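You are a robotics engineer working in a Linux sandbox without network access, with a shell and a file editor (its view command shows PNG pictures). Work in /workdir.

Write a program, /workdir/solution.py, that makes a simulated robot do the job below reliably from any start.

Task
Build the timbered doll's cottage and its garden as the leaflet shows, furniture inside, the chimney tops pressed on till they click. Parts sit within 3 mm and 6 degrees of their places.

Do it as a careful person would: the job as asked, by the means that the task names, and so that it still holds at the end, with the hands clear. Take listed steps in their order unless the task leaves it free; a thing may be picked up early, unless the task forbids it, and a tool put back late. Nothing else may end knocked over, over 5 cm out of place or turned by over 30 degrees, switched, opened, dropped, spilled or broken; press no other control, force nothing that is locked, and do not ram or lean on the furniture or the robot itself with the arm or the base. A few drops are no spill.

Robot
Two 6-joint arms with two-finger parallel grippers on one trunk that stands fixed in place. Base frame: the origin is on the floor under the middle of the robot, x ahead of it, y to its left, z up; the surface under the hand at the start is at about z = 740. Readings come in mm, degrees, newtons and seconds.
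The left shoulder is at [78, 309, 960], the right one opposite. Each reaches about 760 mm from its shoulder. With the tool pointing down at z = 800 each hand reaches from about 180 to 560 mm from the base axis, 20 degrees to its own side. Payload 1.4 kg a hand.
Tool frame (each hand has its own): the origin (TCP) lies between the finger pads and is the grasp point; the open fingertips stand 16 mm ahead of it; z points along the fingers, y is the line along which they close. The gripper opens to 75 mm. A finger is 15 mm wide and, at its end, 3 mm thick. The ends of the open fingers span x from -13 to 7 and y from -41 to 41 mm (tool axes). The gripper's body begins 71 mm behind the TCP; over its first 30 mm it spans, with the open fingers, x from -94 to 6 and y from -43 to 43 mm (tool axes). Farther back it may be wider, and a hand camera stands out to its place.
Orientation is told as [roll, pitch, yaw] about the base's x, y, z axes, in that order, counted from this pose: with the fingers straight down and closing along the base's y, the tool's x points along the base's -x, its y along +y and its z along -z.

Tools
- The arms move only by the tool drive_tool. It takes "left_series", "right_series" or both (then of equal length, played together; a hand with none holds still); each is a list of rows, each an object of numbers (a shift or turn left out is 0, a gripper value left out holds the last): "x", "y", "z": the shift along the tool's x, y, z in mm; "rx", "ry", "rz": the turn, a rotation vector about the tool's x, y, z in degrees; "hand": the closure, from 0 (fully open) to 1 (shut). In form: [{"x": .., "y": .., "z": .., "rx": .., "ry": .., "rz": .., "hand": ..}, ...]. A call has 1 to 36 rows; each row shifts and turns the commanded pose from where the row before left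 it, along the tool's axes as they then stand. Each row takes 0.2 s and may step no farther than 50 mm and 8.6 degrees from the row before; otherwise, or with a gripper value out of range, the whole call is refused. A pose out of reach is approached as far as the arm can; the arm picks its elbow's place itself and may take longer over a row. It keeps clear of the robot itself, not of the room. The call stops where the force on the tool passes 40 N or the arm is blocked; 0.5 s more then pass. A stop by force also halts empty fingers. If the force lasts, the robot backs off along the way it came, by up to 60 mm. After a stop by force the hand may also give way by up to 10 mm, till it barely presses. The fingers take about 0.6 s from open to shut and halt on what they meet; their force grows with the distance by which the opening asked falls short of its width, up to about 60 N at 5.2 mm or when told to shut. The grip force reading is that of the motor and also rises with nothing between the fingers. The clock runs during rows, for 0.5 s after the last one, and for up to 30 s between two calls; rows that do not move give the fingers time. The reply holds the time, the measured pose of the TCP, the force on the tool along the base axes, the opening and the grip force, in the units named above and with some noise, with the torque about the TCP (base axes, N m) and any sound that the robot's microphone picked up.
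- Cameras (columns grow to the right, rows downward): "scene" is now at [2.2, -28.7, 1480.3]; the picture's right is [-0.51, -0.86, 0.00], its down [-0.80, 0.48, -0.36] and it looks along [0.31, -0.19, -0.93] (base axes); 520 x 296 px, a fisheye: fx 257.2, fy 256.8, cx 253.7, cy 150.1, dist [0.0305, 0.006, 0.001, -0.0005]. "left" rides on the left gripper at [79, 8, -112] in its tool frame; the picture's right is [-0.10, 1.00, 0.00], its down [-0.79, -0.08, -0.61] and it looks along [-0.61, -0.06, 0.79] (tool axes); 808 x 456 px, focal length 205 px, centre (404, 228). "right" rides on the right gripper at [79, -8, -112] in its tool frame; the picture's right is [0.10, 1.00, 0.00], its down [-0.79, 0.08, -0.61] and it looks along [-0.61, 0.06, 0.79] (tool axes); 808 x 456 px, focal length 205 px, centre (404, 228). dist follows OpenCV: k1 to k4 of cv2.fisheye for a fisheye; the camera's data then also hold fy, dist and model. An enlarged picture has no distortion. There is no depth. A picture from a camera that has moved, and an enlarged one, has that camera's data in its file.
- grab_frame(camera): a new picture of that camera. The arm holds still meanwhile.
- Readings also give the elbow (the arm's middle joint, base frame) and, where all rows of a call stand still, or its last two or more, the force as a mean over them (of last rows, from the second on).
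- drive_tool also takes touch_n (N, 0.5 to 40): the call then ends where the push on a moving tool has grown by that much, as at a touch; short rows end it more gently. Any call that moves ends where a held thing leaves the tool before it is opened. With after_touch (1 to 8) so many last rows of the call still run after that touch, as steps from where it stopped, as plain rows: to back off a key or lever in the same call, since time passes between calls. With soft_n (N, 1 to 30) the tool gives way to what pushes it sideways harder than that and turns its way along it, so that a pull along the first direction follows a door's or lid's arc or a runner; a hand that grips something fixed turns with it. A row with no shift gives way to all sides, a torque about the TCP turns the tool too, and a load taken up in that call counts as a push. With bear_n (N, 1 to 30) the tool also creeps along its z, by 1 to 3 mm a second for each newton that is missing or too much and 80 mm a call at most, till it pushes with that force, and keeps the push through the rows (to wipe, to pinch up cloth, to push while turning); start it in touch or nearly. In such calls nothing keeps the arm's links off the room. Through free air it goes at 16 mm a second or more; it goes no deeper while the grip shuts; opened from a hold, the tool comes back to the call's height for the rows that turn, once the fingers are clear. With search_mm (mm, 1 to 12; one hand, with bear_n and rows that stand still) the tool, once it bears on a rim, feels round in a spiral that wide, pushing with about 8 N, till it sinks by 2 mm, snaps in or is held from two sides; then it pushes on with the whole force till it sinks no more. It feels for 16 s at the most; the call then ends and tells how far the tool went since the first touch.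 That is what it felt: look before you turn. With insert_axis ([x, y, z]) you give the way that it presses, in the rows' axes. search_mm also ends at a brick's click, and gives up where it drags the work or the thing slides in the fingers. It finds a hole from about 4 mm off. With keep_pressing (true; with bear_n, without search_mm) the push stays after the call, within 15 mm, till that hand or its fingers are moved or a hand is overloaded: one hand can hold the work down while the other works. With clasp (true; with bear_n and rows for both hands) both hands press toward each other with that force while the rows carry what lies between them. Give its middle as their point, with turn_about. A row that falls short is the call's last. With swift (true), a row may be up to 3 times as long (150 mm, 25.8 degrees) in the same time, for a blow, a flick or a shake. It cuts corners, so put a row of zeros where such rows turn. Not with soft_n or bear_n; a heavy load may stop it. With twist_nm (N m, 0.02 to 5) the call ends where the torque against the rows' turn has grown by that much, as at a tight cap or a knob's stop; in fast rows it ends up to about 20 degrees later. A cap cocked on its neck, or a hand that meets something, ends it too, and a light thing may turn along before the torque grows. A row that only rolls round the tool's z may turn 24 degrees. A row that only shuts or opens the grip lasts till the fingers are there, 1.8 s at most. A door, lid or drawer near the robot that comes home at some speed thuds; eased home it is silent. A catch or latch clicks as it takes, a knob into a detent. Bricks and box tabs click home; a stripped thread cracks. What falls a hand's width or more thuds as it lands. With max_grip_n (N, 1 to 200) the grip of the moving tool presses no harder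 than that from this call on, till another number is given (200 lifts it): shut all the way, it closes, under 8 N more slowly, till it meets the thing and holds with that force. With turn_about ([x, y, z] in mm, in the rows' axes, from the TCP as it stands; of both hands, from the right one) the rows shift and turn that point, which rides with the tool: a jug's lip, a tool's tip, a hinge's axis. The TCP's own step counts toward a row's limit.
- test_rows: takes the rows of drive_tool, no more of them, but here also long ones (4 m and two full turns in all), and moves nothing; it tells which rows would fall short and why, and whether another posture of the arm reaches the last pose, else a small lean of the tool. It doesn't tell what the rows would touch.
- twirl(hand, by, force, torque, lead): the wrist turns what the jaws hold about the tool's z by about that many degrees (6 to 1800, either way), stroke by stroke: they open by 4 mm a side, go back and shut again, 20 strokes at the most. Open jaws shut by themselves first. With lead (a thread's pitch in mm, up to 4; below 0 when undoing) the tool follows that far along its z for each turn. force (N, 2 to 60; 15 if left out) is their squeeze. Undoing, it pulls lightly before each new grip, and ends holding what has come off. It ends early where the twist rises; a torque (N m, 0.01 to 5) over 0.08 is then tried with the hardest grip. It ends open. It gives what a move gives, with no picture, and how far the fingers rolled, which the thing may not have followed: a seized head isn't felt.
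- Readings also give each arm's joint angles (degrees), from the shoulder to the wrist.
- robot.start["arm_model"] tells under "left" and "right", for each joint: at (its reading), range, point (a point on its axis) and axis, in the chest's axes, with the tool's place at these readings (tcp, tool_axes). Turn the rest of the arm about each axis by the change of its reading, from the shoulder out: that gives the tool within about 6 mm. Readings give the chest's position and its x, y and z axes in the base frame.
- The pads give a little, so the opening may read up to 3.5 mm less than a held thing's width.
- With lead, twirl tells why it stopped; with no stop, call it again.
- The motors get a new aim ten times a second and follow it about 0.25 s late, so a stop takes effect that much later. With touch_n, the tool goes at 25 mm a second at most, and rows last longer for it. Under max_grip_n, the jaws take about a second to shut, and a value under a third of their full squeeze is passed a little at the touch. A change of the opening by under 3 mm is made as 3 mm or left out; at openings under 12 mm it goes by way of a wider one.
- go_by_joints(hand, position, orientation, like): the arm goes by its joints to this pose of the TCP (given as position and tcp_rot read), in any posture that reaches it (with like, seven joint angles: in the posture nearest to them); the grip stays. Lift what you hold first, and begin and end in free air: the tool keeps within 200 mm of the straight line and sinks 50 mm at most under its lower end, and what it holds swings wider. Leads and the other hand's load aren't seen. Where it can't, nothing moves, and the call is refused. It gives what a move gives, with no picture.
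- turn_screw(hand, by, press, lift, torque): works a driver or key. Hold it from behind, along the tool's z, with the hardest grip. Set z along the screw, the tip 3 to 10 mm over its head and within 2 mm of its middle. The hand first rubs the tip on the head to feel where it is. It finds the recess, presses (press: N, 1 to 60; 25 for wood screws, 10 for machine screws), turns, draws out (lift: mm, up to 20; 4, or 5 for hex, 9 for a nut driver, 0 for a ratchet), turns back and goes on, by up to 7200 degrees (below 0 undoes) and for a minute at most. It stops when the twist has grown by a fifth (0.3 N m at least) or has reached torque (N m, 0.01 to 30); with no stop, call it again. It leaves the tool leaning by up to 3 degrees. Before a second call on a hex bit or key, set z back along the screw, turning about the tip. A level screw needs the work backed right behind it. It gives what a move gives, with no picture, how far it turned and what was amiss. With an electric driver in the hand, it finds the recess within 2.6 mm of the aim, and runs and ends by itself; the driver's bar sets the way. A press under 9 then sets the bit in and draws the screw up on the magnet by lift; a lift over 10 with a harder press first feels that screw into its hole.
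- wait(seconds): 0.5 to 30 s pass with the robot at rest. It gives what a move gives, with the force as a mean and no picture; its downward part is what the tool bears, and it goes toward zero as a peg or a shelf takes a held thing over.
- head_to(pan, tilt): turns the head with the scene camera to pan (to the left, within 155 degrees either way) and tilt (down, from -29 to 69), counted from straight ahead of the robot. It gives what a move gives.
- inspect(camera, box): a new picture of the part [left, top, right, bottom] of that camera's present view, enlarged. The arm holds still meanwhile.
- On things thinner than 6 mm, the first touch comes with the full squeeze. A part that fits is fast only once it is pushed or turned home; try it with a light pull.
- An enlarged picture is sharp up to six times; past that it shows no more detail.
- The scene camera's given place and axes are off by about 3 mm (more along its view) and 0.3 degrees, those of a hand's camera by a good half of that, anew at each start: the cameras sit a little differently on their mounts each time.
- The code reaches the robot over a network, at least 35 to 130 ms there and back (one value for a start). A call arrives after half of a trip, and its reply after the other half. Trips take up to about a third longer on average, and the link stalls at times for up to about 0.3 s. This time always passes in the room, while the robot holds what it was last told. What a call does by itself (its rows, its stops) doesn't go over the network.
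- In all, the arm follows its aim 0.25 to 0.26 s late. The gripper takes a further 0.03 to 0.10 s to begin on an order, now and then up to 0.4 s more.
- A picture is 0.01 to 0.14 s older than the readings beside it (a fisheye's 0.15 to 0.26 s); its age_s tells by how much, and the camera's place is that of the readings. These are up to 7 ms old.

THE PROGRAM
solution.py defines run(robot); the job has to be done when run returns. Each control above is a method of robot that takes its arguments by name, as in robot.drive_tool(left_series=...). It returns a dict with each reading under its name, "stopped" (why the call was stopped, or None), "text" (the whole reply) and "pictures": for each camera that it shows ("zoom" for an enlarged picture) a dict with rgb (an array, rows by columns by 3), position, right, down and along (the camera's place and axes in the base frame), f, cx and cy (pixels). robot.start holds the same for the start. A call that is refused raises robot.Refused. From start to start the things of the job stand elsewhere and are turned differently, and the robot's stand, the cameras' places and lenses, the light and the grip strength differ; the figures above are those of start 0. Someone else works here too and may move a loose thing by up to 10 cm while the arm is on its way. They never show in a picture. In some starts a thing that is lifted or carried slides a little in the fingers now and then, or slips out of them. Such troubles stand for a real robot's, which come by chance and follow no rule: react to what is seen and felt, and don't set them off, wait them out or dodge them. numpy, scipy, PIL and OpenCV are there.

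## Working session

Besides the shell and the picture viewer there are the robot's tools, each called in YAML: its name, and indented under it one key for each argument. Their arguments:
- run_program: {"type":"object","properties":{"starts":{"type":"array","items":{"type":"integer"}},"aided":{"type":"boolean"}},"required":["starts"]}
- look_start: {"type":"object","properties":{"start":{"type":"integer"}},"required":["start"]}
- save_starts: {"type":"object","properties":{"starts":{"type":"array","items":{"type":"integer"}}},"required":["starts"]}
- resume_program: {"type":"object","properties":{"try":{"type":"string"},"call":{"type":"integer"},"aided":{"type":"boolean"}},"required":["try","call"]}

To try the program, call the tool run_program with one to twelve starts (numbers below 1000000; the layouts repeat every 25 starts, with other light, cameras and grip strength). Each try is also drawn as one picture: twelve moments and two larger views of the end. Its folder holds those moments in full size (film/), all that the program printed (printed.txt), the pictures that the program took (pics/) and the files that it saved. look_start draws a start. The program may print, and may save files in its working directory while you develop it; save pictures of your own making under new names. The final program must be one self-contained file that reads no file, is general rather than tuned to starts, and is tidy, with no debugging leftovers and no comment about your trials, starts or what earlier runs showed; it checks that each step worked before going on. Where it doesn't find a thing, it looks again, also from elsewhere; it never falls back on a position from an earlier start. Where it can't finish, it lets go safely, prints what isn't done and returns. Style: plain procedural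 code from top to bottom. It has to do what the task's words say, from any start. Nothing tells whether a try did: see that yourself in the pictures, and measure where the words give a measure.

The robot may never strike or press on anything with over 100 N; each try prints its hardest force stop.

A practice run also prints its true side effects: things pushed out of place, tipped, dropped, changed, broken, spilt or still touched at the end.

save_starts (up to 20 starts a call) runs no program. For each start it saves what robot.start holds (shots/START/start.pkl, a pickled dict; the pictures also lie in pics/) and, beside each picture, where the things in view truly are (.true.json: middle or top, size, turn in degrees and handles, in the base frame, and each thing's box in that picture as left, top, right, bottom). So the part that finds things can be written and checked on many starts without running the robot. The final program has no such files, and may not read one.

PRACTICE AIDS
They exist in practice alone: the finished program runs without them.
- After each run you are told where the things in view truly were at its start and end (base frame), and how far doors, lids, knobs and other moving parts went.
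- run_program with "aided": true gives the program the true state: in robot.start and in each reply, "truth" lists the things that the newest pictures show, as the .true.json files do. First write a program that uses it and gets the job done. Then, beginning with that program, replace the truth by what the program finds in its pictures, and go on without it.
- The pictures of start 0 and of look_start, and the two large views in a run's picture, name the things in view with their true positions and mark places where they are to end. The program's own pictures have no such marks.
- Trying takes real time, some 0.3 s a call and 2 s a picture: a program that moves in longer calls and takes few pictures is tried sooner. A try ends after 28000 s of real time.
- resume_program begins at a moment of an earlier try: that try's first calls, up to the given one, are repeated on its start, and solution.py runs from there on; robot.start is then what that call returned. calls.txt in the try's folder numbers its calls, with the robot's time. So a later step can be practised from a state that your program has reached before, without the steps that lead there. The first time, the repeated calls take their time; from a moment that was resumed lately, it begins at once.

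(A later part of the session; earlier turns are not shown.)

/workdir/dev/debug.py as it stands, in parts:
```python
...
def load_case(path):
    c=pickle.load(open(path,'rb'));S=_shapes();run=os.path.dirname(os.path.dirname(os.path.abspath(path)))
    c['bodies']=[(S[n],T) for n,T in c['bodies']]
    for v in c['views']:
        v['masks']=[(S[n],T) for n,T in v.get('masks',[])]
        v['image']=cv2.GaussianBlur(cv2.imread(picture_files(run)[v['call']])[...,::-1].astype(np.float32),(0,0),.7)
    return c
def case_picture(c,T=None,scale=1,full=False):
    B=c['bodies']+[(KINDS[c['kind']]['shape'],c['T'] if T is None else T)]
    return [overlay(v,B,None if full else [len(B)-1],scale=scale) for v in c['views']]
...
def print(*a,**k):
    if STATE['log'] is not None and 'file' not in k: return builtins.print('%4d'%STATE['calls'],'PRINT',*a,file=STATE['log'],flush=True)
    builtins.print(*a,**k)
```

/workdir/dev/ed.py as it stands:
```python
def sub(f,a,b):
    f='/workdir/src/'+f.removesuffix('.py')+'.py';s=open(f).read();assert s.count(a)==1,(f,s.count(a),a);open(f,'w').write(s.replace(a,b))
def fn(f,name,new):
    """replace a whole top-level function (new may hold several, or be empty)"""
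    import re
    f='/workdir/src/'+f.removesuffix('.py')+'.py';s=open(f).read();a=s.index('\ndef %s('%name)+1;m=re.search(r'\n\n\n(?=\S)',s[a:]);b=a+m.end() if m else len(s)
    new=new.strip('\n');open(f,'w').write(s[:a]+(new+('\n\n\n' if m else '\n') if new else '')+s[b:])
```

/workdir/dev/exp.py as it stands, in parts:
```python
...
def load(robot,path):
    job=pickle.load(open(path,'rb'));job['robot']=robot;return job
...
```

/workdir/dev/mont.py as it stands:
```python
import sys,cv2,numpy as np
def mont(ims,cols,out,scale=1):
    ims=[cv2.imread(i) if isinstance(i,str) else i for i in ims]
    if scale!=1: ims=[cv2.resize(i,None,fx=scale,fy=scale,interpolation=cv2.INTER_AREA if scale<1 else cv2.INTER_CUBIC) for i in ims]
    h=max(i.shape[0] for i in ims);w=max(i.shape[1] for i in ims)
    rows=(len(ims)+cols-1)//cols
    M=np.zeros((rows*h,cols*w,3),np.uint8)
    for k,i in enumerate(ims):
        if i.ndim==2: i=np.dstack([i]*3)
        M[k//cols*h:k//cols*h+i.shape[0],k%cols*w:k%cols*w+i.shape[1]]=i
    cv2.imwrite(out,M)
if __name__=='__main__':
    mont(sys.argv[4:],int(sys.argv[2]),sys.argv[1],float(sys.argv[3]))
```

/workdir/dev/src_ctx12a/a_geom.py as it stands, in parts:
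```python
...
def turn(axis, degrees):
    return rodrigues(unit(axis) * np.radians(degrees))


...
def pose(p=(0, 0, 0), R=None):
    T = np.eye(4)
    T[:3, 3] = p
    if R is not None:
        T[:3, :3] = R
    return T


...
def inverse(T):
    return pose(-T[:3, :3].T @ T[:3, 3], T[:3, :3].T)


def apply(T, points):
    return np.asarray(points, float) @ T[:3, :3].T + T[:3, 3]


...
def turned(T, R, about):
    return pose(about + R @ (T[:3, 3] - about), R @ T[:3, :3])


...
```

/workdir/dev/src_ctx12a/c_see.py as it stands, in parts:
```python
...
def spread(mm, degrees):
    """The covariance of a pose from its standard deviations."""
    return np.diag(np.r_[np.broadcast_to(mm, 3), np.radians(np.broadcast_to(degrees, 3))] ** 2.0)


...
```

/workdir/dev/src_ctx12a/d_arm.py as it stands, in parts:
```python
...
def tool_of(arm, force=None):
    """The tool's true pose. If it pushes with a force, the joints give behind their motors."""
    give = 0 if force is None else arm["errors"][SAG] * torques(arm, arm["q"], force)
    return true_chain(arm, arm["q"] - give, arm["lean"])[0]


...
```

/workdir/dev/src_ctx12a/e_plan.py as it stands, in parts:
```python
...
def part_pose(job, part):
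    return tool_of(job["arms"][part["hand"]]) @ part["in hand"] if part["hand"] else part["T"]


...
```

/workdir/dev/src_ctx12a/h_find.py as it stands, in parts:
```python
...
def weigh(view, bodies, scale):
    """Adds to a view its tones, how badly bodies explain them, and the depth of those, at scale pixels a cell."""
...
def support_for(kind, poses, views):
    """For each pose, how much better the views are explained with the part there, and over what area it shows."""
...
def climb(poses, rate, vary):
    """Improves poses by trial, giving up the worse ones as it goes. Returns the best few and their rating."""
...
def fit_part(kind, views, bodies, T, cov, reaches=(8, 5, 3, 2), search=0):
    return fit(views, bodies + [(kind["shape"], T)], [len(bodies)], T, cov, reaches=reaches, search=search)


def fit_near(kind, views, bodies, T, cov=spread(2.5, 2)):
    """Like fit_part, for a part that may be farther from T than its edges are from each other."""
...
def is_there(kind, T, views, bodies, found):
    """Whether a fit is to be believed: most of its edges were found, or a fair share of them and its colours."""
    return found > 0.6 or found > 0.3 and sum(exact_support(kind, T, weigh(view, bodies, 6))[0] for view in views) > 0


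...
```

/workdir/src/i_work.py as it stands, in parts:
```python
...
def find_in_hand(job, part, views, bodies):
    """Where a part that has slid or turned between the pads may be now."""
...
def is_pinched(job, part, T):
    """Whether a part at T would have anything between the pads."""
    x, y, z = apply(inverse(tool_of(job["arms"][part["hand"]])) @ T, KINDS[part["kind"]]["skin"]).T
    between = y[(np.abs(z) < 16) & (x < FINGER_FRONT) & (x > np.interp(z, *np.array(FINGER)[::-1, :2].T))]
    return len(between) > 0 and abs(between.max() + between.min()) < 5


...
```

View /workdir/v/a.png

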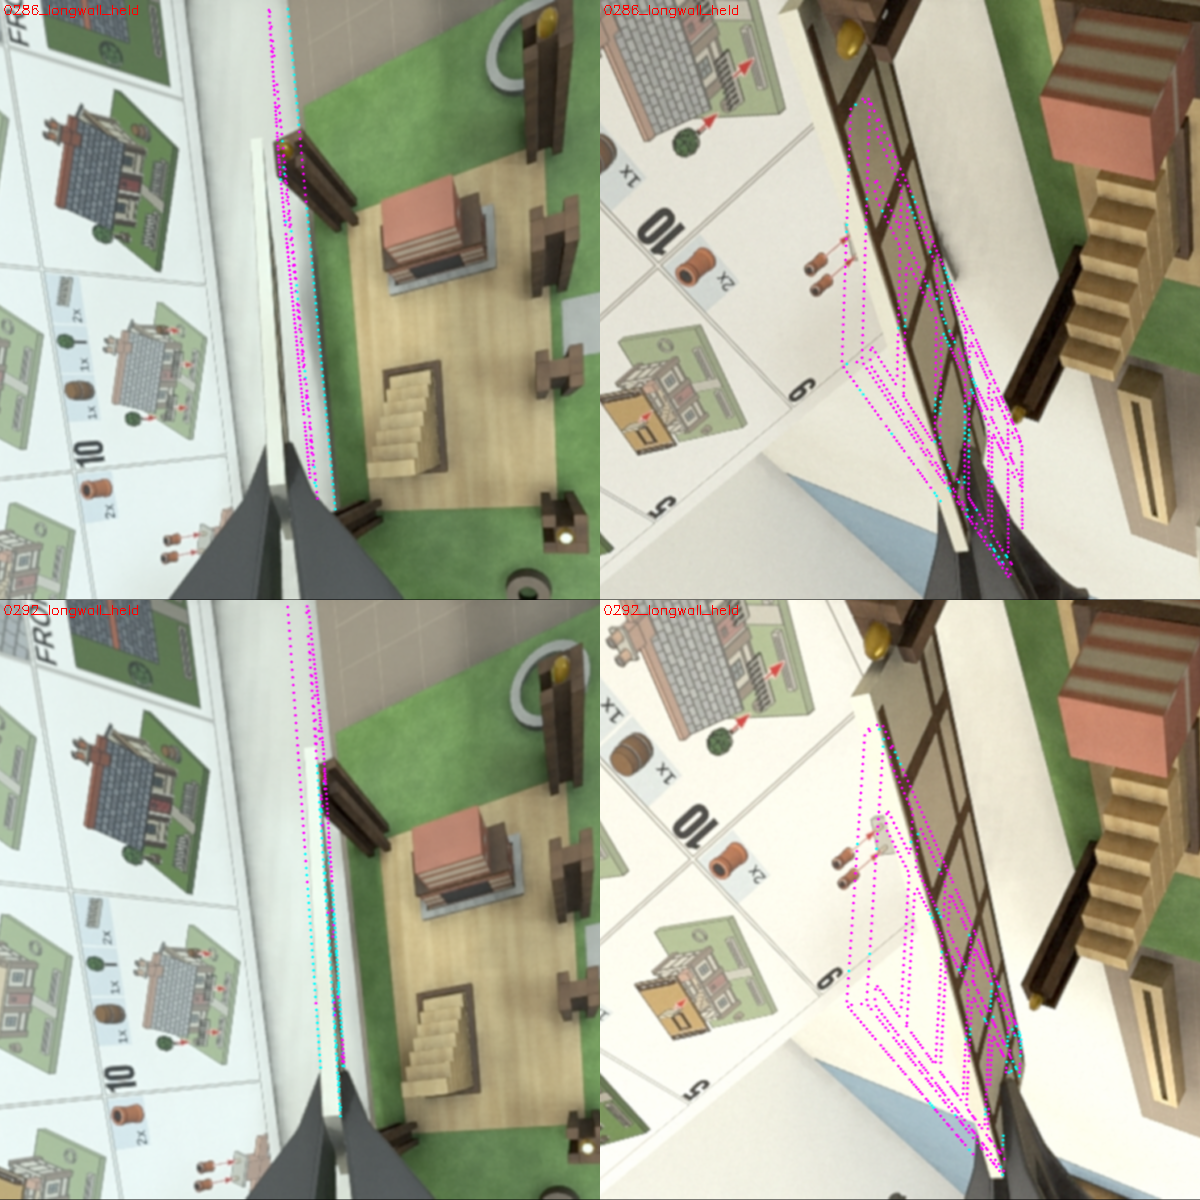

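```bash
cd /workdir; sed -n 1,199p src/h_find.py
```

```text
# ---------------------------------------------------------------------------
# Finding parts: trying many poses against what the known things leave unexplained
# ---------------------------------------------------------------------------

ASPECTS = unit(np.c_[np.cos(2.39996 * np.arange(200)), np.sin(2.39996 * np.arange(200)),
                     np.tan(np.arcsin(np.linspace(-0.995, 0.995, 200)))])
TABLE_TOP = shape([block(TABLE_FRONT + 3, 500, -600, 600, -30, TABLE_Z, TABLE)], 999)
BACKDROP = shape([block(-3000, 3000, -3000, 3000, -60, -40, MASK)] + EASEL[:2], 999)


def tone(colours):
    """Brightness and two measures of hue."""
    colours = np.maximum(colours, 0)
    light = colours.mean(-1)
    red, green, blue = np.moveaxis(colours, -1, 0) / (light + 12)
    return np.stack([np.log(light + 12), red - blue, 2 * green - red - blue], -1).astype(np.float32)


def mismatch(seen, expected):
    """How badly tones agree; shade is forgiven more than hue."""
    d = seen - expected
    return np.log1p((d[..., 0] / np.where(d[..., 0] < 0, 0.5, 0.25)) ** 2 + (d[..., 1] / 0.11) ** 2 + (d[..., 2] / 0.11) ** 2)


def weigh(view, bodies, scale):
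    """Adds to a view its tones, how badly bodies explain them, and the depth of those, at scale pixels a cell."""
    pixels = np.mgrid[:view["size"][1]:scale, :view["size"][0]:scale][::-1].transpose(1, 2, 0).astype(float)
    bodies = bodies + view["masks"] + [(TABLE_TOP, np.eye(4)), (BACKDROP, np.eye(4))]
    depth, colour, normal = cast(bodies, view["T"][:3, 3], rays(view, pixels.reshape(-1, 2)))
    depth = np.where((colour[:, 0] > 0) & np.isfinite(depth), depth, 0).reshape(pixels.shape[:2]).astype(np.float32)
    seen, expected = tone(sample(view, pixels) / view["gain"]), tone(lit(colour, normal[:, 2:])).reshape(pixels.shape[:2] + (3,))
    miss = np.min([mismatch(seen, np.roll(expected, (a, b), (0, 1))) for a in (-1, 0, 1) for b in (-1, 0, 1)], 0)
    depth[cv2.erode(depth, np.ones((5, 5))) == 0] = 0
    depth[[0, -1]] = depth[:, [0, -1]] = 0
    return dict(view, scale=scale, evidence=np.dstack([seen, np.minimum(miss, 2.5), depth]),
                level=(normal[:, 2].reshape(depth.shape) > 0.5) & (depth > 0))


def aspects_of(kind):
    """For each of the directions: points of a kind that show from there, their colours and normals, and its area."""
    if "aspects" not in kind:
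        found, dice = [], np.random.default_rng(0)
        for direction in ASPECTS:
            across = unit(np.cross(direction, (0.01, 0.02, 1)))
            frame = np.array([across, np.cross(direction, across), direction])
            corners = kind["shape"]["points"] @ frame.T
            low, span = corners.min(0), np.ptp(corners, axis=0)
            spots = (low + span * np.c_[(np.mgrid[:20, :20].reshape(2, -1).T + dice.random((400, 2))) / 20, np.full(400, 0.5)]) @ frame
            origin = kind["middle"] + 3000 * direction
            depth, colour, normal = cast([(kind["shape"], np.eye(4))], origin, spots - origin)
            hits = np.flatnonzero(np.isfinite(depth))
            k = hits[np.linspace(0, len(hits) - 1, 110).astype(int)]
            found.append((origin + (spots - origin)[k] * depth[k, None], colour[k], normal[k],
                          span[0] * span[1] * len(hits) / 400))
        kind["aspects"] = [np.array(column, np.float32) for column in zip(*found)]
    return kind["aspects"]


def rests_of(kind, firmness=0.1):
    """The ways in which a kind of part lies on a flat top without tipping, as poses with its middle over the origin."""
    planes, rests, marks = ConvexHull(kind["shape"]["points"]).equations, [], []
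    heights = -(planes[:, :3] @ kind["middle"] + planes[:, 3])
    for normal, height in sorted(zip(planes[:, :3], heights), key=lambda face: face[1]):
        slant = planes[:, :3] @ normal
        margin = ((heights - height * slant) / np.sqrt(1.00001 - slant ** 2))[slant < 0.9999].min()
        rolls = not kind["turns"] and abs(normal[2]) < 0.5
        if margin > (0.1 if rolls else firmness) * height and all(mark @ normal < 0.98 for mark in marks):
            marks += [turn(Z, angle) @ normal for angle in kind["turns"] or range(0, 360, 10)]
            R = turn(np.cross(normal, -Z) + 1e-6 * X, angle_between(normal, -Z))
            rests.append(pose(height * Z - R @ kind["middle"], R))
    return np.array(rests)


def dropped(kind, poses, ground):
    """The poses moved up or down till they touch the ground."""
    points = spread_out(poses, kind["skin"][::1 + len(kind["skin"]) // 250])
    poses[:, 2, 3] += (ground.ravel()[cells_of(points)] - points[..., 2]).max(1)
    return poses


def support_for(kind, poses, views):
    """For each pose, how much better the views are explained with the part there, and over what area it shows."""
    points, colours, normals, areas = aspects_of(kind)
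    R, middles = poses[:, :3, :3].astype(np.float32), poses[:, :3, :3] @ kind["middle"] + poses[:, :3, 3]
    total, shown = np.zeros(len(poses)), np.zeros(len(poses))
    for view in views:
        aspect = (np.einsum("ijk,ij->ik", R, view["T"][:3, 3] - middles) @ ASPECTS.T).argmax(1)
        M = (inverse(view["T"]) @ poses).astype(np.float32)
        local = points[aspect] @ M[:, :3, :3].transpose(0, 2, 1) + M[:, None, :3, 3]
        rows, columns = view["evidence"].shape[:2]
        u, v = (np.clip((view["centre"][k] + view["f"] * local[..., k] / np.maximum(local[..., 2], 1)) / view["scale"] + 0.5,
                        0, last).astype(int) for k, last in enumerate((columns - 1, rows - 1)))
        seen = view["evidence"].reshape(-1, 5)[v * columns + u]
        expected = tone(lit(colours[aspect], normals[aspect] @ R[:, 2, :, None]))
        visible = (local[..., 2] < seen[..., 4] + 4) & (local[..., 2] > 20)
        total += ((seen[..., 3] - np.minimum(mismatch(seen[..., :3], expected), 2.5)) * visible).mean(1) * areas[aspect]
        shown += visible.mean(1) * areas[aspect]
    return total, shown


def exact_support(kind, T, view):
    """Like support_for, for one pose in one view and from all of its cells."""
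    corners = project(view, apply(T, kind["shape"]["points"]))[0] / view["scale"]
    (u0, v0), (u1, v1) = np.clip([corners.min(0), corners.max(0) + 1], 0, view["evidence"].shape[1::-1]).astype(int)
    pixels = np.mgrid[v0:v1, u0:u1][::-1].reshape(2, -1).T * float(view["scale"])
    depth, colour, normal = cast([(kind["shape"], T)], view["T"][:3, 3], rays(view, pixels))
    seen = view["evidence"][v0:v1, u0:u1].reshape(-1, 5)
    slant = np.linalg.norm(rays(view, pixels), axis=1)
    area = np.where(depth < seen[:, 4] + 4, depth * view["scale"] / view["f"], 0) ** 2 / slant
    return (seen[:, 3] - np.minimum(mismatch(seen[:, :3], tone(lit(colour, normal[:, 2:]))), 2.5)) @ area, area.sum()


def jostled(kind, poses, twists):
    """Poses shifted, and turned about the part's middle."""
    middles = poses[:, :3, :3] @ kind["middle"] + poses[:, :3, 3]
    moved = poses.copy()
    moved[:, :3, :3] = Rotation.from_rotvec(twists[:, 3:]).as_matrix() @ poses[:, :3, :3]
    moved[:, :3, 3] = middles + twists[:, :3] - moved[:, :3, :3] @ kind["middle"]
    return moved


def climb(poses, rate, vary):
    """Improves poses by trial, giving up the worse ones as it goes. Returns the best few and their rating."""
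    ratings = rate(poses)
    for count, step in ((150, 1), (100, 1), (70, 0.8), (50, 0.6), (36, 0.5), (26, 0.4), (20, 0.3), (16, 0.2), (12, 0.15), (12, 0.1)):
        best = np.argsort(-ratings)[:count]
        poses, ratings, tries = poses[best], ratings[best], 600 // count
        varied = vary(np.repeat(poses, tries, 0), step)
        rated = rate(varied).reshape(-1, tries)
        better = np.flatnonzero(rated.max(1) > ratings)
        poses[better], ratings[better] = varied[better * tries + rated.argmax(1)[better]], rated.max(1)[better]
    best = np.argsort(-ratings)
    return poses[best], ratings[best]


def guesses_in(kind, view, cells, dice):
    """Poses of a lying or standing part that put some spot of it where cells of a weighed view have that spot's colour."""
    points, colours, _, _ = aspects_of(kind)
    rests, count = np.r_[rests_of(kind), np.eye(4)[None]], 8000
    evidence = view["evidence"].reshape(-1, 5)
    cell = dice.choice(np.flatnonzero(cells), count)
    rest, spot = dice.integers(len(rests), size=count), dice.integers(points.shape[1], size=count)
    aspect = (rests[:, 2, :3] @ ASPECTS.T).argmax(1)[rest]
    best = np.argsort(mismatch(evidence[cell, :3], tone(lit(colours[aspect, spot], 1))) - evidence[cell, 3] + dice.random(count))[:2000]
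    poses = jostled(kind, rests[rest[best]], np.outer(dice.uniform(0, 2 * np.pi, len(best)), np.eye(6)[5]))
    anchors = np.einsum("ijk,ik->ij", poses[:, :3, :3], points[aspect, spot][best]) + poses[:, :3, 3]
    sight = rays(view, np.c_[np.divmod(cell[best], view["evidence"].shape[1])][:, ::-1] * view["scale"])
    origin = view["T"][:3, 3]
    poses[:, :3, 3] += origin + sight * (anchors[:, 2:] - origin[2]) / np.minimum(sight[:, 2:], -0.01) - anchors
    return poses


def guesses_around(kind, rest, middle, dice):
    """Poses of a part that lies in one way with its middle near a point."""
    twists = np.c_[dice.normal(middle, 1 + kind["size"] / 8, (700, 3)), np.zeros((700, 2)), dice.uniform(0, 2 * np.pi, 700)]
    return jostled(kind, np.tile(rest, (700, 1, 1)), twists)


def settle(name, guesses, views, ground, dice):
    """Improves guesses at how a kind of part rests on the ground. Returns the unlike ones as rating, name and pose."""
    kind = KINDS[name]
    level = np.concatenate([variants(kind, rest)[:, 2, :3] for rest in [*rests_of(kind), np.eye(4)]])

    def rate(trials):
        total, _ = support_for(kind, trials, views)
        tilt = 1 - (trials[:, 2, :3] @ level.T).max(1)
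        return total - np.abs(total) * np.minimum(0.5 * tilt, 0.2)

    def vary(trials, step):
        twists = dice.normal(0, step, (len(trials), 6)) * np.r_[[1.5 + kind["size"] / 12] * 3, 0.15, 0.15, 0.3]
        twists[:, 3:5] *= dice.random((len(trials), 1)) < 0.35
        return dropped(kind, jostled(kind, trials, twists), ground)

    poses, ratings = climb(dropped(kind, guesses, ground), rate, vary)
    return [(ratings[k], name, T) for k, T in enumerate(poses)
            if all(gap(T, same)[1] > 15 for better in poses[:k] for alike in look_alikes(kind, better) for same in variants(kind, alike))]


def oddities(view):
    """The unexplained patches of a weighed view, largest first: their areas, cells and points in space."""
    depth = view["evidence"][..., 4]
    odd = np.uint8((view["evidence"][..., 3] > 1.1) & view["level"])
    count, labels = cv2.connectedComponents(cv2.morphologyEx(odd, cv2.MORPH_OPEN, np.ones((3, 3))))
    patches = []
    for label in range(1, count):
        cells = labels == label
        area = ((depth[cells] * view["scale"] / view["f"]) ** 2).sum()
        if area > 70:
            points = view["T"][:3, 3] + rays(view, np.argwhere(cells)[:, ::-1] * view["scale"]) * depth[cells][:, None]
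            patches.append({"area": area, "cells": cells, "points": points})
    return sorted(patches, key=lambda patch: -patch["area"])


def fit_part(kind, views, bodies, T, cov, reaches=(8, 5, 3, 2), search=0):
    return fit(views, bodies + [(kind["shape"], T)], [len(bodies)], T, cov, reaches=reaches, search=search)
```

```bash
cd /workdir; sed -n 222,420p src/h_find.py; cat dev/lib.py | head -150
```

```text
def fit_lying(kind, views, bodies, T, ground):
    """Fits a part that rests on the ground; if it is nearly flat, it is taken to be flat."""
    T, _, found = fit_part(kind, views, bodies, T, spread((3, 3, 1.5), (4, 4, 6)), (14, 8, 5, 3))
    ups = np.concatenate([variants(kind, rest)[:, 2, :3] for rest in [*rests_of(kind), np.eye(4)]])
    up = ups[(ups @ T[2, :3]).argmax()]
    if not kind["turns"]:
        up = np.r_[unit(T[2, :2]) * np.hypot(*up[:2]), up[2]]
    slant = angle_between(T[:3, :3] @ up, Z)
    flat = dropped(kind, turned(T, turn(np.cross(T[:3, :3] @ up, Z), slant), apply(T, kind["middle"]))[None], ground)[0]
    if slant < 6 and gap(flat, T)[0] < 5:
        flat, _, flat_found = fit_part(kind, views, bodies, flat, spread((3, 3, 0.15), (0.3, 0.3, 4)))
        if flat_found > found - 0.05:
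            return flat, flat_found
    return T, found


def look_alikes(kind, T):
    """T, and T turned end for end where that changes a kind but little."""
    if len(kind["turns"]) == 2:
        return [T]
    return [T, turned(T, turn(T[:3, 2] if kind["turns"] else T[:3, 0], 180), apply(T, kind["centre"]))]


def merit(kind, T, views, found):
    """How well a fit explains weighed views; 0 if it is not to be believed."""
    total, shown = np.sum([exact_support(kind, T, view) for view in views], 0)
    whole = np.mean([area_from(kind, T, view) for view in views])
    DEBUG("       %.0f q %.2f shown %.2f found %.2f" % (total, total / (shown + 1), shown / whole, found), T[:3, 3], T[2, :3], "%.0f" % yaw_of(T))
    return total * (0.5 + found) * (found > 0.4 and total > 0.5 * shown and shown > 0.5 * whole)


def best_fit(trials, views, bodies, ground):
    """Fits the best of some rated poses and their look-alikes; returns the merit, name and pose of the winner."""
    trials, results = sorted(trials, key=lambda trial: -trial[0]), [(0, None, None)]
    for rating, name, guess in trials[:2 + len(views)]:
        for T in look_alikes(KINDS[name], guess) if rating > 0.8 * trials[0][0] else ():
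            T, found = fit_lying(KINDS[name], views, bodies, T, ground)
            results.append((merit(KINDS[name], T, views, found) * (1 + 0.15 / len(views) ** 2 * (T[2, 2] > 0.85)), name, T))
    return max(results, key=lambda result: result[0])


def identify(job, view, patch, names, bodies):
    """Which of the kinds named explains a patch of a weighed view best, and how it lies; None for both if none does well."""
    view, ground, trials = dict(view, evidence=view["evidence"].copy()), ground_of(job), []
    elsewhere = cv2.dilate(np.uint8(patch["cells"]), np.ones((15, 15))) == 0
    view["evidence"][elsewhere & view["level"], 3] *= 0.4
    for name in names:
        areas = aspects_of(KINDS[name])[3]
        if np.median(areas) / 6 < patch["area"] < areas.max() * 4:
            trials += settle(name, guesses_in(KINDS[name], view, patch["cells"], job["dice"]), [view], ground, job["dice"])
    return best_fit(trials, [view], bodies, ground)[1:]


def missing_parts(job):
    return [part for part in job["parts"] if part["T"] is None and not part["hand"]]


def take_stock(job, hand, region, but=None):
    """Brings what is known of the loose parts in a region, but for one, up to date from where a hand's camera stands."""
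    overview, passed = look(job, hand, region), []
    if overview["found"] < 0.45:
        return
    scale = int(np.clip(overview["f"] / np.linalg.norm(overview["T"][:3, 3] - region.mean(0)) * 1.6, 2, 4))
    lying = [part for part in job["parts"] if part["T"] is not None and not part["hand"] and not part["done"]]
    view = weigh(overview, scenery(job, lying), scale)
    for part in lying:
        if part is not but and within(region, part["T"][:3, 3]) and is_gone(job, part, view):
            DEBUG("   gone", part["kind"], part["T"][:3, 3])
            DEBUG_view(overview, scenery(job, [part]), part, "gone")
            part["T"] = None
    for name, x, y, _, _ in HOLDERS:
        part, T = next((part for part in missing_parts(job) if part["kind"] == name), None), flat_pose(x, y)
        if part and within(region, T[:3, 3]) and all(gap(T, there)[0] > 10 for _, there in part_bodies(job)):
            part["T"] = T if edges_found(KINDS[name], overview, scenery(job), T) > 0.55 else None
    view = None
    while missing_parts(job):
        view = view or weigh(overview, scenery(job), scale)
        patches = [patch for patch in oddities(view) if within(region, patch["points"].mean(0))
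                   and all(np.linalg.norm(patch["points"].mean(0) - spot) > 8 for spot in passed)]
        if not patches:
            return
        points = patches[0]["points"]
        passed.append(points.mean(0))
        DEBUG("   patch %.0f" % patches[0]["area"], passed[-1])
        margin = 10 + 0.25 * np.ptp(points, axis=0).max()
        bodies = scenery(job)
        close = hand_picture(job, hand, box_corners(points.min(0) - [margin, margin, 0], points.max(0) + [margin, margin, 0]))
        close["T"] = overview["T"]
        exposure = np.median(sample(close, project(close, points)[0]) / (sample(overview, project(overview, points)[0]) + 1e-3))
        close = weigh(dict(close, gain=overview["gain"] * exposure), bodies, 4)
        patch = min(oddities(close), key=lambda patch: np.linalg.norm(patch["points"] - passed[-1], axis=1).min(), default=None)
        name, T = identify(job, close, patch, sorted({part["kind"] for part in missing_parts(job)}), bodies) if patch else (None, None)
        if name:
            part = min((part for part in missing_parts(job) if part["kind"] == name),
                       key=lambda part: np.linalg.norm(part["seen at"] - T[:3, 3]))
            part.update({"T": T, "seen at": T[:3, 3], "examined": False, "doubted": False})
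            DEBUG("   found", part["kind"], part["T"][:3, 3], part["T"][2, :3], "%.0f" % yaw_of(part["T"]))
            DEBUG_view(close, bodies, part, "found")
            view = None


def within(corners, point):
    return (point[:2] > corners.min(0)[:2]).all() and (point[:2] < corners.max(0)[:2]).all()


def corners_of(kind, T, margin=4.0):
    return apply(T, box_corners(kind["shape"]["low"].min(0) - margin, kind["shape"]["high"].max(0) + margin))


def spots_on(kind, T):
    """Some points on a part that are not near its lowest."""
    points = apply(T, kind["skin"])
    points = points[points[:, 2] > points[:, 2].min() + 2]
    return points[np.linspace(0, len(points) - 1, 24).astype(int)]


def area_from(kind, T, view):
    return aspects_of(kind)[3][(ASPECTS @ apply(inverse(T), view["T"][:3, 3])).argmax()]


def edges_found(kind, view, bodies, T):
    return fit_part(kind, [view], bodies, T, spread(1, 1), (3, 2))[2]


def is_there(kind, T, views, bodies, found):
    """Whether a fit is to be believed: most of its edges were found, or a fair share of them and its colours."""
    return found > 0.6 or found > 0.3 and sum(exact_support(kind, T, weigh(view, bodies, 6))[0] for view in views) > 0


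def is_gone(job, part, view):
    """Whether a view that was weighed without a part is better explained so, and lacks the part's edges."""
    kind, T = KINDS[part["kind"]], part["T"]
    total, shown = exact_support(kind, T, view)
    pixels = shown * (view["f"] / project(view, T[:3, 3])[1]) ** 2
    return (shown > 0.6 * area_from(kind, T, view) and pixels > 200 and total < -0.3 * shown
            and edges_found(kind, view, scenery(job, [part]), T) < 0.3)


def pose_from(job, part, views):
    """How a part lies near where it was thought to, judged from several views; None if it is not there."""
    kind, bodies, ground, dice = KINDS[part["kind"]], scenery(job, [part]), ground_of(job, [part]), job["dice"]
    views, middle = [weigh(view, bodies, 4) for view in views], apply(part["T"], kind["middle"])
    trials = [trial for rest in [*rests_of(kind), np.eye(4)]
              for trial in settle(part["kind"], guesses_around(kind, rest, middle, dice), views, ground, dice)[:1]]
    rating, _, T = best_fit(trials, views, bodies, ground)
    same, _, found = fit_near(kind, views, bodies, part["T"])
    return same if merit(kind, same, views, found) > 1.05 * rating else T


def examine(job, part):
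    """Finds a loose part anew from two sides, as one view can mislead."""
    kind, T, sides, views = KINDS[part["kind"]], part["T"], np.zeros((0, 3)), []
    hand = nearer_hand(job, T[1, 3])

    def dislike(directions):
        return 12 * (directions[:, 2] - 0.7) ** 2 + 7 * ((directions @ sides.T) ** 2).sum(1)

    park(job, other_hand(hand))
    for _ in range(2):
        if go_to_view(job, hand, spots_on(kind, T), dislike, subject=part):
            views.append(look(job, hand, corners_of(kind, T, 14)))
            sides = np.r_[sides, [unit((views[-1]["T"] - T)[:3, 3] * [1, 1, 0])]]
    part.update({"T": pose_from(job, part, views) if views else T, "examined": True, "seen at": T[:3, 3]})
    DEBUG("   examined", part["kind"], len(views), "lost" if part["T"] is None else gap(T, nearest_variant(kind, part["T"], T)))
    DEBUG_view(views, scenery(job, [part]), dict(part, T=T if part["T"] is None else part["T"]), "examined")
    if part["T"] is None:
        take_stock(job, hand, corners_of(kind, T, 120))


def nearer_hand(job, y):
    return "left" if y + job["kit"][1, 3] > -20 else "right"


def survey(job, wanted, near):
    """Looks over the table, beginning near a place, till the wanted parts are found; tells whether they were."""
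    for direction, back in (((0, 0, 1), 80), ((-0.5, 0.5, 1), 135), ((-0.5, -0.5, 1), 135), ((0.3, 0, 1), 135)):
        for y in sorted((390, 200, 0, -200, -390), key=lambda y: abs(y - near[1])):
            if all(part["T"] is not None for part in wanted):
                return True
            hand = nearer_hand(job, y)
            park(job, other_hand(hand))
            if go_to_view(job, hand, box_corners((-200, y - 80, 0), (-20, y + 80, 1)), from_direction(direction), UNSEEN):
                take_stock(job, hand, box_corners((-300, y - 130, 0), (back, y + 130, 1)))
    return all(part["T"] is not None for part in wanted)
import glob,pickle,sys,time,os
for _k in('OMP','OPENBLAS','MKL'): os.environ[_k+'_NUM_THREADS']='1'
for _f in sorted(glob.glob('/workdir/src/[a-y]_*.py')): exec(compile(open(_f).read(),_f,'exec'))
cv2.setNumThreads(1);np.set_printoptions(precision=2,suppress=True,linewidth=160)
def render(view,bodies,step=1):
    w,h=view['size'];g=np.mgrid[0:h:step,0:w:step];px=np.c_[g[1].ravel(),g[0].ravel()].astype(float)
    out=np.concatenate([(lambda r:lit(r[1],r[2][:,2:]))(cast(bodies,view['T'][:3,3],rays(view,px[i:i+20000]))) for i in range(0,len(px),20000)])
    return out.reshape(g.shape[1:]+(3,))
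def bgr(im,gamma=1): return np.ascontiguousarray((255*(np.clip(im,0,255)/255.)**gamma).astype(np.uint8)[...,::-1])
def overlay(view,bodies,wanted=None,scale=2,gamma=.75,crop=None):
    im=cv2.resize(bgr(view['image'],gamma),None,fx=scale,fy=scale,interpolation=cv2.INTER_CUBIC)
    e=visible_edges(view,bodies,range(len(bodies)) if wanted is None else wanted,pitch=2,most=4000)
    if len(e['at']):
        px=project(view,edge_points(e,bodies))[0]
        off,q=edge_matches(view,e,px,3);r,w=pick_matches(off,q,np.zeros(len(px)),1.)
        for p,ww in zip(px,w):
            cv2.circle(im,tuple(int(v) for v in ((p+.5)*scale-.5)*16),12,(255,255,0) if ww>.1 else (255,0,255),-1,cv2.LINE_AA,4)
    if crop is not None:
        c=(project(view,np.array(crop[0],float))[0]*scale).astype(int);r=crop[1]
        im=cv2.getRectSubPix(im,(2*r,2*r),(float(c[0]),float(c[1])))
    return im
from mont import mont
def ortho(views,z,x0,x1,y0,y1,s=2.,grid=50):
    xs=np.arange(x1,x0,-1/s);ys=np.arange(y1,y0,-1/s)
    G=np.stack(np.broadcast_arrays(xs[:,None],ys[None,:],z),-1);out=np.zeros(G.shape,np.float32);best=np.zeros(G.shape[:2])
    for v in views:
        px,d=project(v,G);m=np.minimum(px,v['size']-1-px).min(-1);im=cv2.remap(v['image'],px.astype(np.float32),None,cv2.INTER_LINEAR)
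        k=(m>best)&(d>0);out[k]=im[k];best[k]=m[k]
    im=bgr(out,.8)
    if grid:
        for x in range(int(x0//grid+1)*grid,int(x1),grid): cv2.putText(im,str(x),(0,int((x1-x)*s)+4),0,.4,(255,0,0));cv2.line(im,(35,int((x1-x)*s)),(45,int((x1-x)*s)),(255,0,0))
        for y in range(int(y0//grid+1)*grid,int(y1),grid): cv2.putText(im,str(y),(int((y1-y)*s)-10,10),0,.4,(255,0,0));cv2.line(im,(int((y1-y)*s),14),(int((y1-y)*s),24),(255,0,0))
        for x in range(int(x0//grid+1)*grid,int(x1),grid):
            for y in range(int(y0//grid+1)*grid,int(y1),grid): cv2.drawMarker(im,(int((y1-y)*s),int((x1-x)*s)),(255,0,0),0,5)
    return im
def planeview(view,T,a,b,c,val,ra,rb,s=6.,grid=10,gamma=.6):
    """rectify on plane coord c=val of frame T; image right = axis a, image up = axis b"""
    u=np.arange(ra[0],ra[1],1/s);w=np.arange(rb[1],rb[0],-1/s);G=np.zeros((len(w),len(u),3));G[...,a]=u[None];G[...,b]=w[:,None];G[...,c]=val
    px=project(view,apply(T,G))[0];im=bgr(cv2.remap(view['image'],px.astype(np.float32),None,cv2.INTER_CUBIC),gamma)
    for x in range(int(ra[0]//grid+1)*grid,int(ra[1]),grid):
        cv2.putText(im,str(x),(int((x-ra[0])*s)-8,10),0,.35,(255,0,0))
        for y in range(int(rb[0]//grid+1)*grid,int(rb[1]),grid):
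            cv2.drawMarker(im,(int((x-ra[0])*s),int((rb[1]-y)*s)),(0,0,255),0,4);cv2.putText(im,str(y),(0,int((rb[1]-y)*s)+4),0,.35,(255,0,0))
    return im
exec(compile(open('/workdir/dev/debug.py').read(),'/workdir/dev/debug.py','exec'))
```

```bash
cd /workdir; cat dev/debug.py | head -120
```

```text
# executed inside lib's namespace
STATE={'calls':0,'job':None,'log':None,'t0':time.time(),'pics':True}
class Counting:
    def __init__(s,r): s.r=r;s.start=r.start;s.Refused=r.Refused
    def __getattr__(s,n):
        f=getattr(s.r,n)
        def g(*a,**k):
            STATE['calls']+=1
            if STATE['calls']>STATE.get('limit',1600): DEBUG('LIMIT');raise SystemExit
            return f(*a,**k)
        return g
def DEBUG(*a):
    if STATE['log'] is None: print(*a);return
    print('%4d'%STATE['calls'],*a,file=STATE['log'],flush=True)
def DEBUG_call(job,hand,n):
    r=job['reply'];a=job['arms'][hand]
    extra=[l for l in r['text'].split('\n') if not l.startswith(('stops so far','clock','left_','right_','chest','head','left joints','right joints'))]
    if extra or r['stopped']: DEBUG('   REPLY',hand,r['stopped'],extra)
    if STATE['log']: print(STATE['calls'],r['clock'],hand,n,tool_of(a)[:3,3],'q',a['q'],'dq',solve_joints(a,a['aim'])[0]-a['q'],'lag',twist_between(chain(a,a['q'])[0],a['aim'])[:3],'F',a['force'],'w',a['width'],file=STATE['moves'],flush=True)
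def _shapes():
    d={'K'+k:v['shape'] for k,v in KINDS.items()}
    for nm,L in (('F',[f for f,_ in FIXED]),('FM',FINGER_MASKS),('FS',FINGER_SHAPES),('L',LINK_MASKS),('P',[PALM_MASK,TRUNK,TRUNK_MASK])):
        d.update({nm+str(i):f for i,f in enumerate(L)})
    return d
_make_view=make_view
def make_view(picture,T,masks): return dict(_make_view(picture,T,masks),call=STATE['calls'])
def DEBUG_view(views,bodies,part,tag):
    if not STATE['pics'] or STATE['log'] is None: return
    views=views if isinstance(views,list) else [views];names={id(f):n for n,f in _shapes().items()}
    os.makedirs('dbg',exist_ok=True)
    pickle.dump({'views':[{k:([(names[id(f)],T) for f,T in v] if k=='masks' else v) for k,v in w.items() if k not in('image','evidence','level')} for w in views],'bodies':[(names[id(f)],T) for f,T in bodies],'kind':part['kind'],'T':part['T'],'tag':tag,'first':STATE.get('first',0)},
       open('dbg/%04d_%s_%s.pkl'%(STATE['calls'],part['kind'].replace(' ',''),tag),'wb'))
def picture_files(run):
    calls=[int(l.split()[0]) for l in open(run+'/calls.txt') if 'inspect' in l or 'grab_frame' in l]
    fs=sorted((f for f in glob.glob(run+'/pics/*.png') if not os.path.basename(f).startswith('000')),key=lambda f:int(os.path.basename(f).split('_')[0]))
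    return dict(zip(calls[::-1],fs[::-1]))
def load_case(path):
    c=pickle.load(open(path,'rb'));S=_shapes();run=os.path.dirname(os.path.dirname(os.path.abspath(path)))
    c['bodies']=[(S[n],T) for n,T in c['bodies']]
    for v in c['views']:
        v['masks']=[(S[n],T) for n,T in v.get('masks',[])]
        v['image']=cv2.GaussianBlur(cv2.imread(picture_files(run)[v['call']])[...,::-1].astype(np.float32),(0,0),.7)
    return c
def case_picture(c,T=None,scale=1,full=False):
    B=c['bodies']+[(KINDS[c['kind']]['shape'],c['T'] if T is None else T)]
    return [overlay(v,B,None if full else [len(B)-1],scale=scale) for v in c['views']]
def DEBUG_save(job,tag):
    if STATE['log'] is None or (tag!='held' and STATE['calls']==STATE.get('first')): return
    DEBUG('SAVED',tag,'clock %.0f real %.0f cpu %.0f'%(job['reply']['clock'],time.time()-STATE['t0'],time.process_time()))
    pickle.dump({k:v for k,v in job.items() if k not in('robot','ground','overview')},open('job%d.pkl'%STATE['calls'],'wb'))
    if STATE.get('stop')==tag or (STATE.get('stop')=='pots' and sum(p['done'] for p in job['parts'])>=16): raise SystemExit
def DEBUG_leg(job,part,L):
    tl=lambda T:np.degrees(np.arccos(-T[2,2]))
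    if L is None: DEBUG(part['kind'],'NO LEG');DEBUG_save(job,'held');return
    n=L.get('then',L)
    DEBUG(part['kind'],L['to'],('%s w%.1f tilt %.0f lean %.0f skew %.0f total %.1f at %s then %s'%(L['hand'],L['width'],tl(L['tool']),L['lean'],L['skew'],L['total'],part['T'][:3,3].round(),n['to']) if L['to']=='take' else ''),
      ('tilt %.0f lean %.0f cost %.1f sunk %s'%(tl(n['tool']),n['lean'],n['cost'],n.get('sunk')) if n['to']!='hand' else ''))
    if L['to']!='take': DEBUG_save(job,'held')
def dev_run(robot,resume=None,stop=None,body=None,limit=1600):
    STATE.update(limit=limit,log=open('log.txt','w'),moves=open('moves.txt','w'),stop=stop,t0=time.time());robot=Counting(robot)
    try:
        if resume and robot.start['clock']>1:
            cands=[]
            for run,call in resume:
                f=glob.glob('/workdir/runs/%s/job%d.pkl'%(run if '_' in run else run+'*',call))[0];job=pickle.load(open(f,'rb'));cands.append((abs(job['reply']['clock']-robot.start['clock']),f,call,job))
            _,f,call,job=min(cands,key=lambda c:c[0])
            for part in job['parts']: part.setdefault('tried',[]);part.setdefault('examined',False);part.setdefault('doubted',False);part.setdefault('clicked',False);part.setdefault('rounds',0)
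            STATE['calls']=STATE['first']=call;job['robot']=robot;DEBUG('resumed',f)
        else:
            job=new_job(robot);get_bearings(job)
        (body or build)(job)
        builtins.print('left:',[p['kind'] for p in job['parts'] if not p['done']])
    except SystemExit: pass
    DEBUG('END cpu %.0f real %.0f'%(time.process_time(),time.time()-STATE['t0']))

def DEBUG_trace(e):
    import traceback
    if not isinstance(e,Mishap): DEBUG('TRACE',traceback.format_exc())
def DEBUG_look(hand,view,T,sure):
    d=twist_between(view['T'],T)
    if STATE['log']: print(STATE['calls'],'LOOK',hand,'f %.0f found %.2f'%(view['f'],view['found']),d[:3],np.degrees(d[3:]),'sd',np.sqrt(np.diag(sure))[:3],file=STATE['moves'],flush=True)
import builtins
def print(*a,**k):
    if STATE['log'] is not None and 'file' not in k: return builtins.print('%4d'%STATE['calls'],'PRINT',*a,file=STATE['log'],flush=True)
    builtins.print(*a,**k)
```

```bash
cd /workdir; rm -rf dev/src_ctx13a; cp -r src dev/src_ctx13a; cat > dev/t.py <<'E'
import sys;sys.path.insert(0,'/workdir/dev')
from ed import *
fn('i_work','find_in_hand','''def find_in_hand(job, part, views, bodies):
    """Where a part that has slid or swung between the pads may be now."""
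    kind, pinch, dice = KINDS[part["kind"]], tool_of(job["arms"][part["hand"]]) @ pose(9 * Z), job["dice"]
    views = [weigh(view, bodies, 4) for view in views]

    def vary(trials, step):
        moves = np.tile(np.eye(4), (len(trials), 1, 1))
        moves[:, :3, :3] = Rotation.from_rotvec(dice.normal(0, 0.25 * step, (len(trials), 1)) * Y).as_matrix()
        moves[:, [0, 2], 3] = dice.normal(0, 3.5 * step, (len(trials), 2))
        return pinch @ moves @ inverse(pinch) @ trials

    seeds = vary(np.tile(part_pose(job, part), (1500, 1, 1)), 2.5)
    return climb(seeds, lambda trials: support_for(kind, trials, views)[0], vary)[0][0]
''')
E
python3 dev/t.py; cat > dev/t.py <<'E'
from lib import *
job=pickle.load(open('/workdir/runs/054_start27/job286.pkl','rb'))
c=load_case('/workdir/runs/054_start27/dbg/0286_longwall_held.pkl')
part=job['parts'][2];kind=KINDS[part['kind']]
a=job['arms']['left']
print(part['kind'],part['hand'],tool_of(a)[:3,3],gap(part_pose(job,part),c['T']))
views,bodies=c['views'],c['bodies']
ims=[]
for i in range(3):
    t=time.time();g=find_in_hand(job,part,views,bodies)
    g2=fit_part(kind,views,bodies,g,spread(2,3),(14,8,5,3))[0]
    r=fit_part(kind,views,bodies,g2,spread(2,2),(8,5,3,2))
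    print(gap(g,c['T']),gap(r[0],g),r[2],is_pinched(job,part,r[0]),is_there(kind,r[0],views,bodies,r[2]),time.time()-t)
ims=case_picture(c,r[0])+case_picture(c,g)
mont(ims,2,'/workdir/v/a.png',1)
E
python3 dev/t.py
```

```text
long wall left [ 32.76  46.49 114.94] (np.float64(15.489351791860479), np.float64(2.318361172061489))
(np.float64(24.571581794600398), np.float64(42.871069920303924)) (np.float64(2.690503146946539), np.float64(3.007069046696551)) 0.17851239669421487 True False 1.2810091972351074
(np.float64(26.4735765465991), np.float64(42.671796361544395)) (np.float64(2.658267002615443), np.float64(3.495434980514547)) 0.1884297520661157 True False 1.130634069442749
(np.float64(24.33635332652483), np.float64(42.61588063848353)) (np.float64(2.9221838316108513), np.float64(3.157683342420638)) 0.18823529411764706 True False 1.1226882934570312
```

View /workdir/v/a.png

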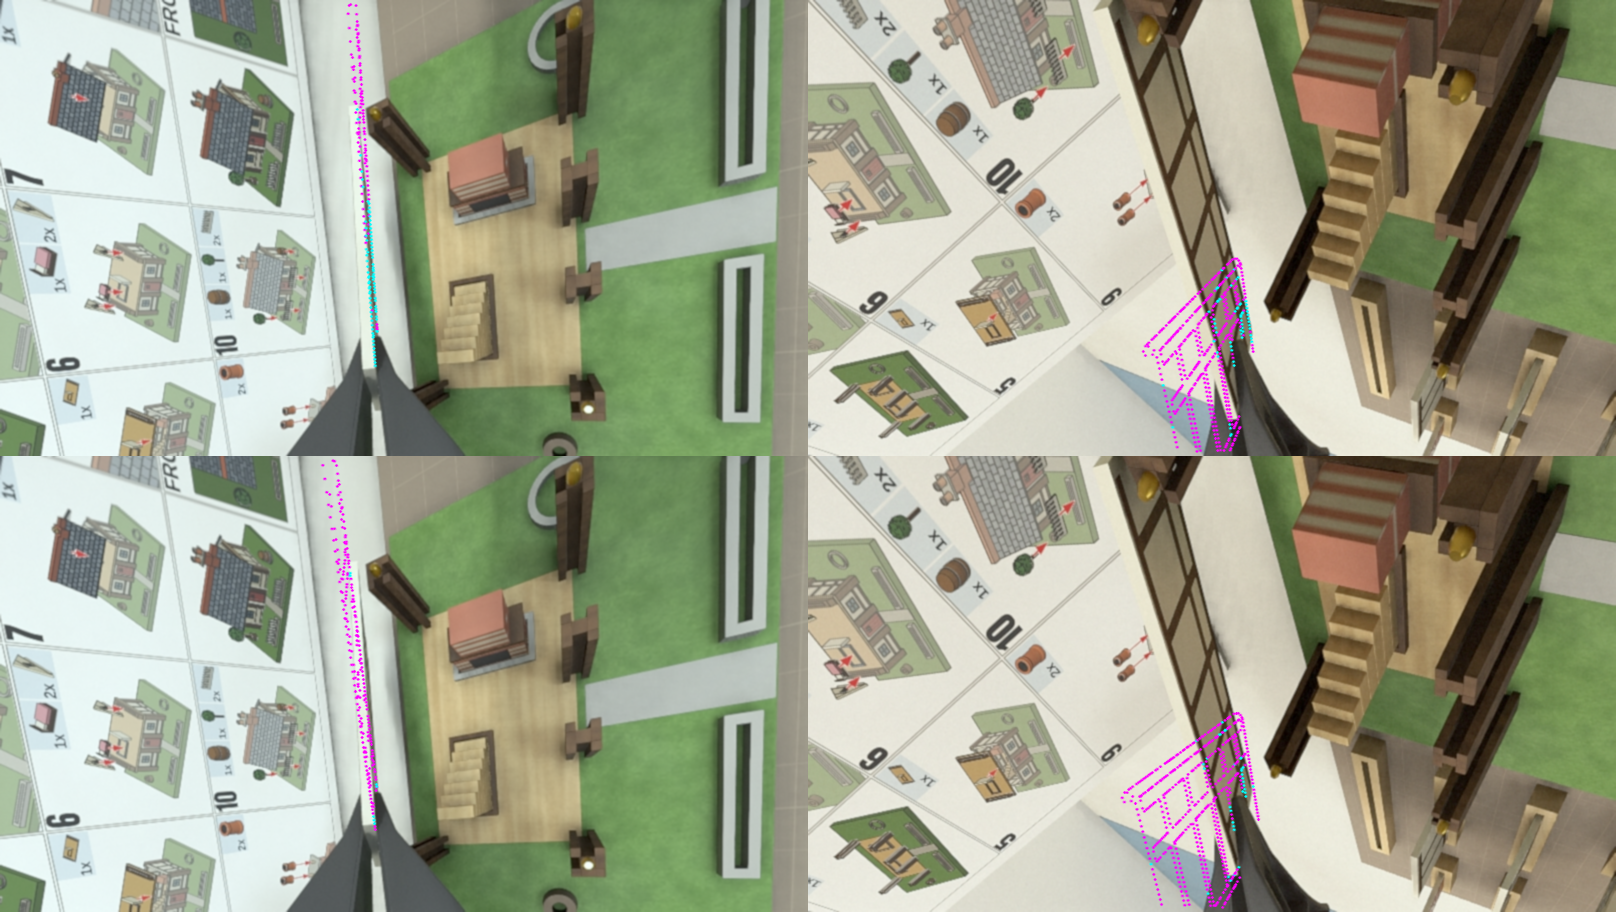

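```bash
cd /workdir; cat > dev/t.py <<'E'
from lib import *
job=pickle.load(open('/workdir/runs/054_start27/job286.pkl','rb'))
c=load_case('/workdir/runs/054_start27/dbg/0286_longwall_held.pkl')
part=job['parts'][2];kind=KINDS[part['kind']]
views,bodies=c['views'],c['bodies']
tool=[T for f,T in views[0]['masks'] if f is PALM_MASK][0]
best=(0,None)
for ang in range(-48,49,6):
    t=time.time();g=turned(c['T'],turn(tool[:3,1],ang),apply(tool,9*Z))
    r=fit_near(kind,views,bodies,g,spread(3,2))
    print(ang,gap(r[0],g),'%.2f'%r[2],'%.0f'%support_for(kind,r[0][None],[weigh(v,bodies,4) for v in views])[0][0],time.time()-t)
    best=max(best,(r[2],r[0]),key=lambda x:x[0])
ims=case_picture(c,best[1])
mont(ims,2,'/workdir/v/a.png',1)
E
python3 dev/t.py
```

```text
-48 (np.float64(10.058671156913858), np.float64(6.312616019143789)) 0.19 -24 1.2146799564361572
-42 (np.float64(5.997308809838954), np.float64(2.889931026717111)) 0.13 -467 1.0268354415893555
-36 (np.float64(4.518464923313227), np.float64(2.716247219457637)) 0.19 -607 1.0566296577453613
-30 (np.float64(10.248973900977568), np.float64(1.506960069662042)) 0.55 0 1.1230571269989014
-24 (np.float64(7.815475647246251), np.float64(1.5041839973774722)) 0.63 0 1.1003162860870361
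-18 (np.float64(7.781318386227151), np.float64(3.792779873857854)) 0.49 0 1.1348838806152344
-12 (np.float64(6.156910916346484), np.float64(5.479306502285852)) 0.37 -134 1.1270442008972168
-6 (np.float64(5.7640173455435155), np.float64(1.0518142275786546)) 0.18 -331 1.1757030487060547
0 (np.float64(4.126658788299261), np.float64(5.044945646113143)) 0.18 -375 1.118692398071289
6 (np.float64(0.920368456837935), np.float64(1.658641752673868)) 0.16 -291 1.112656593322754
12 (np.float64(2.4694844005539127), np.float64(2.3007782826842242)) 0.16 -306 1.0530054569244385
18 (np.float64(1.9275936877328903), np.float64(3.047563350532963)) 0.11 -266 1.0963587760925293
24 (np.float64(1.519715192251578), np.float64(2.018633546523373)) 0.16 -714 0.990123987197876
30 (np.float64(2.442356905645763), np.float64(4.772181495182268)) 0.15 -680 1.0005722045898438
36 (np.float64(2.2934367268482685), np.float64(2.5748982176268087)) 0.12 -362 0.9894471168518066
42 (np.float64(3.4776365337125745), np.float64(1.9110037587869064)) 0.10 -52 0.9777812957763672
48 (np.float64(2.5904183470152065), np.float64(2.9397964866119395)) 0.10 -283 1.1070938110351562
```

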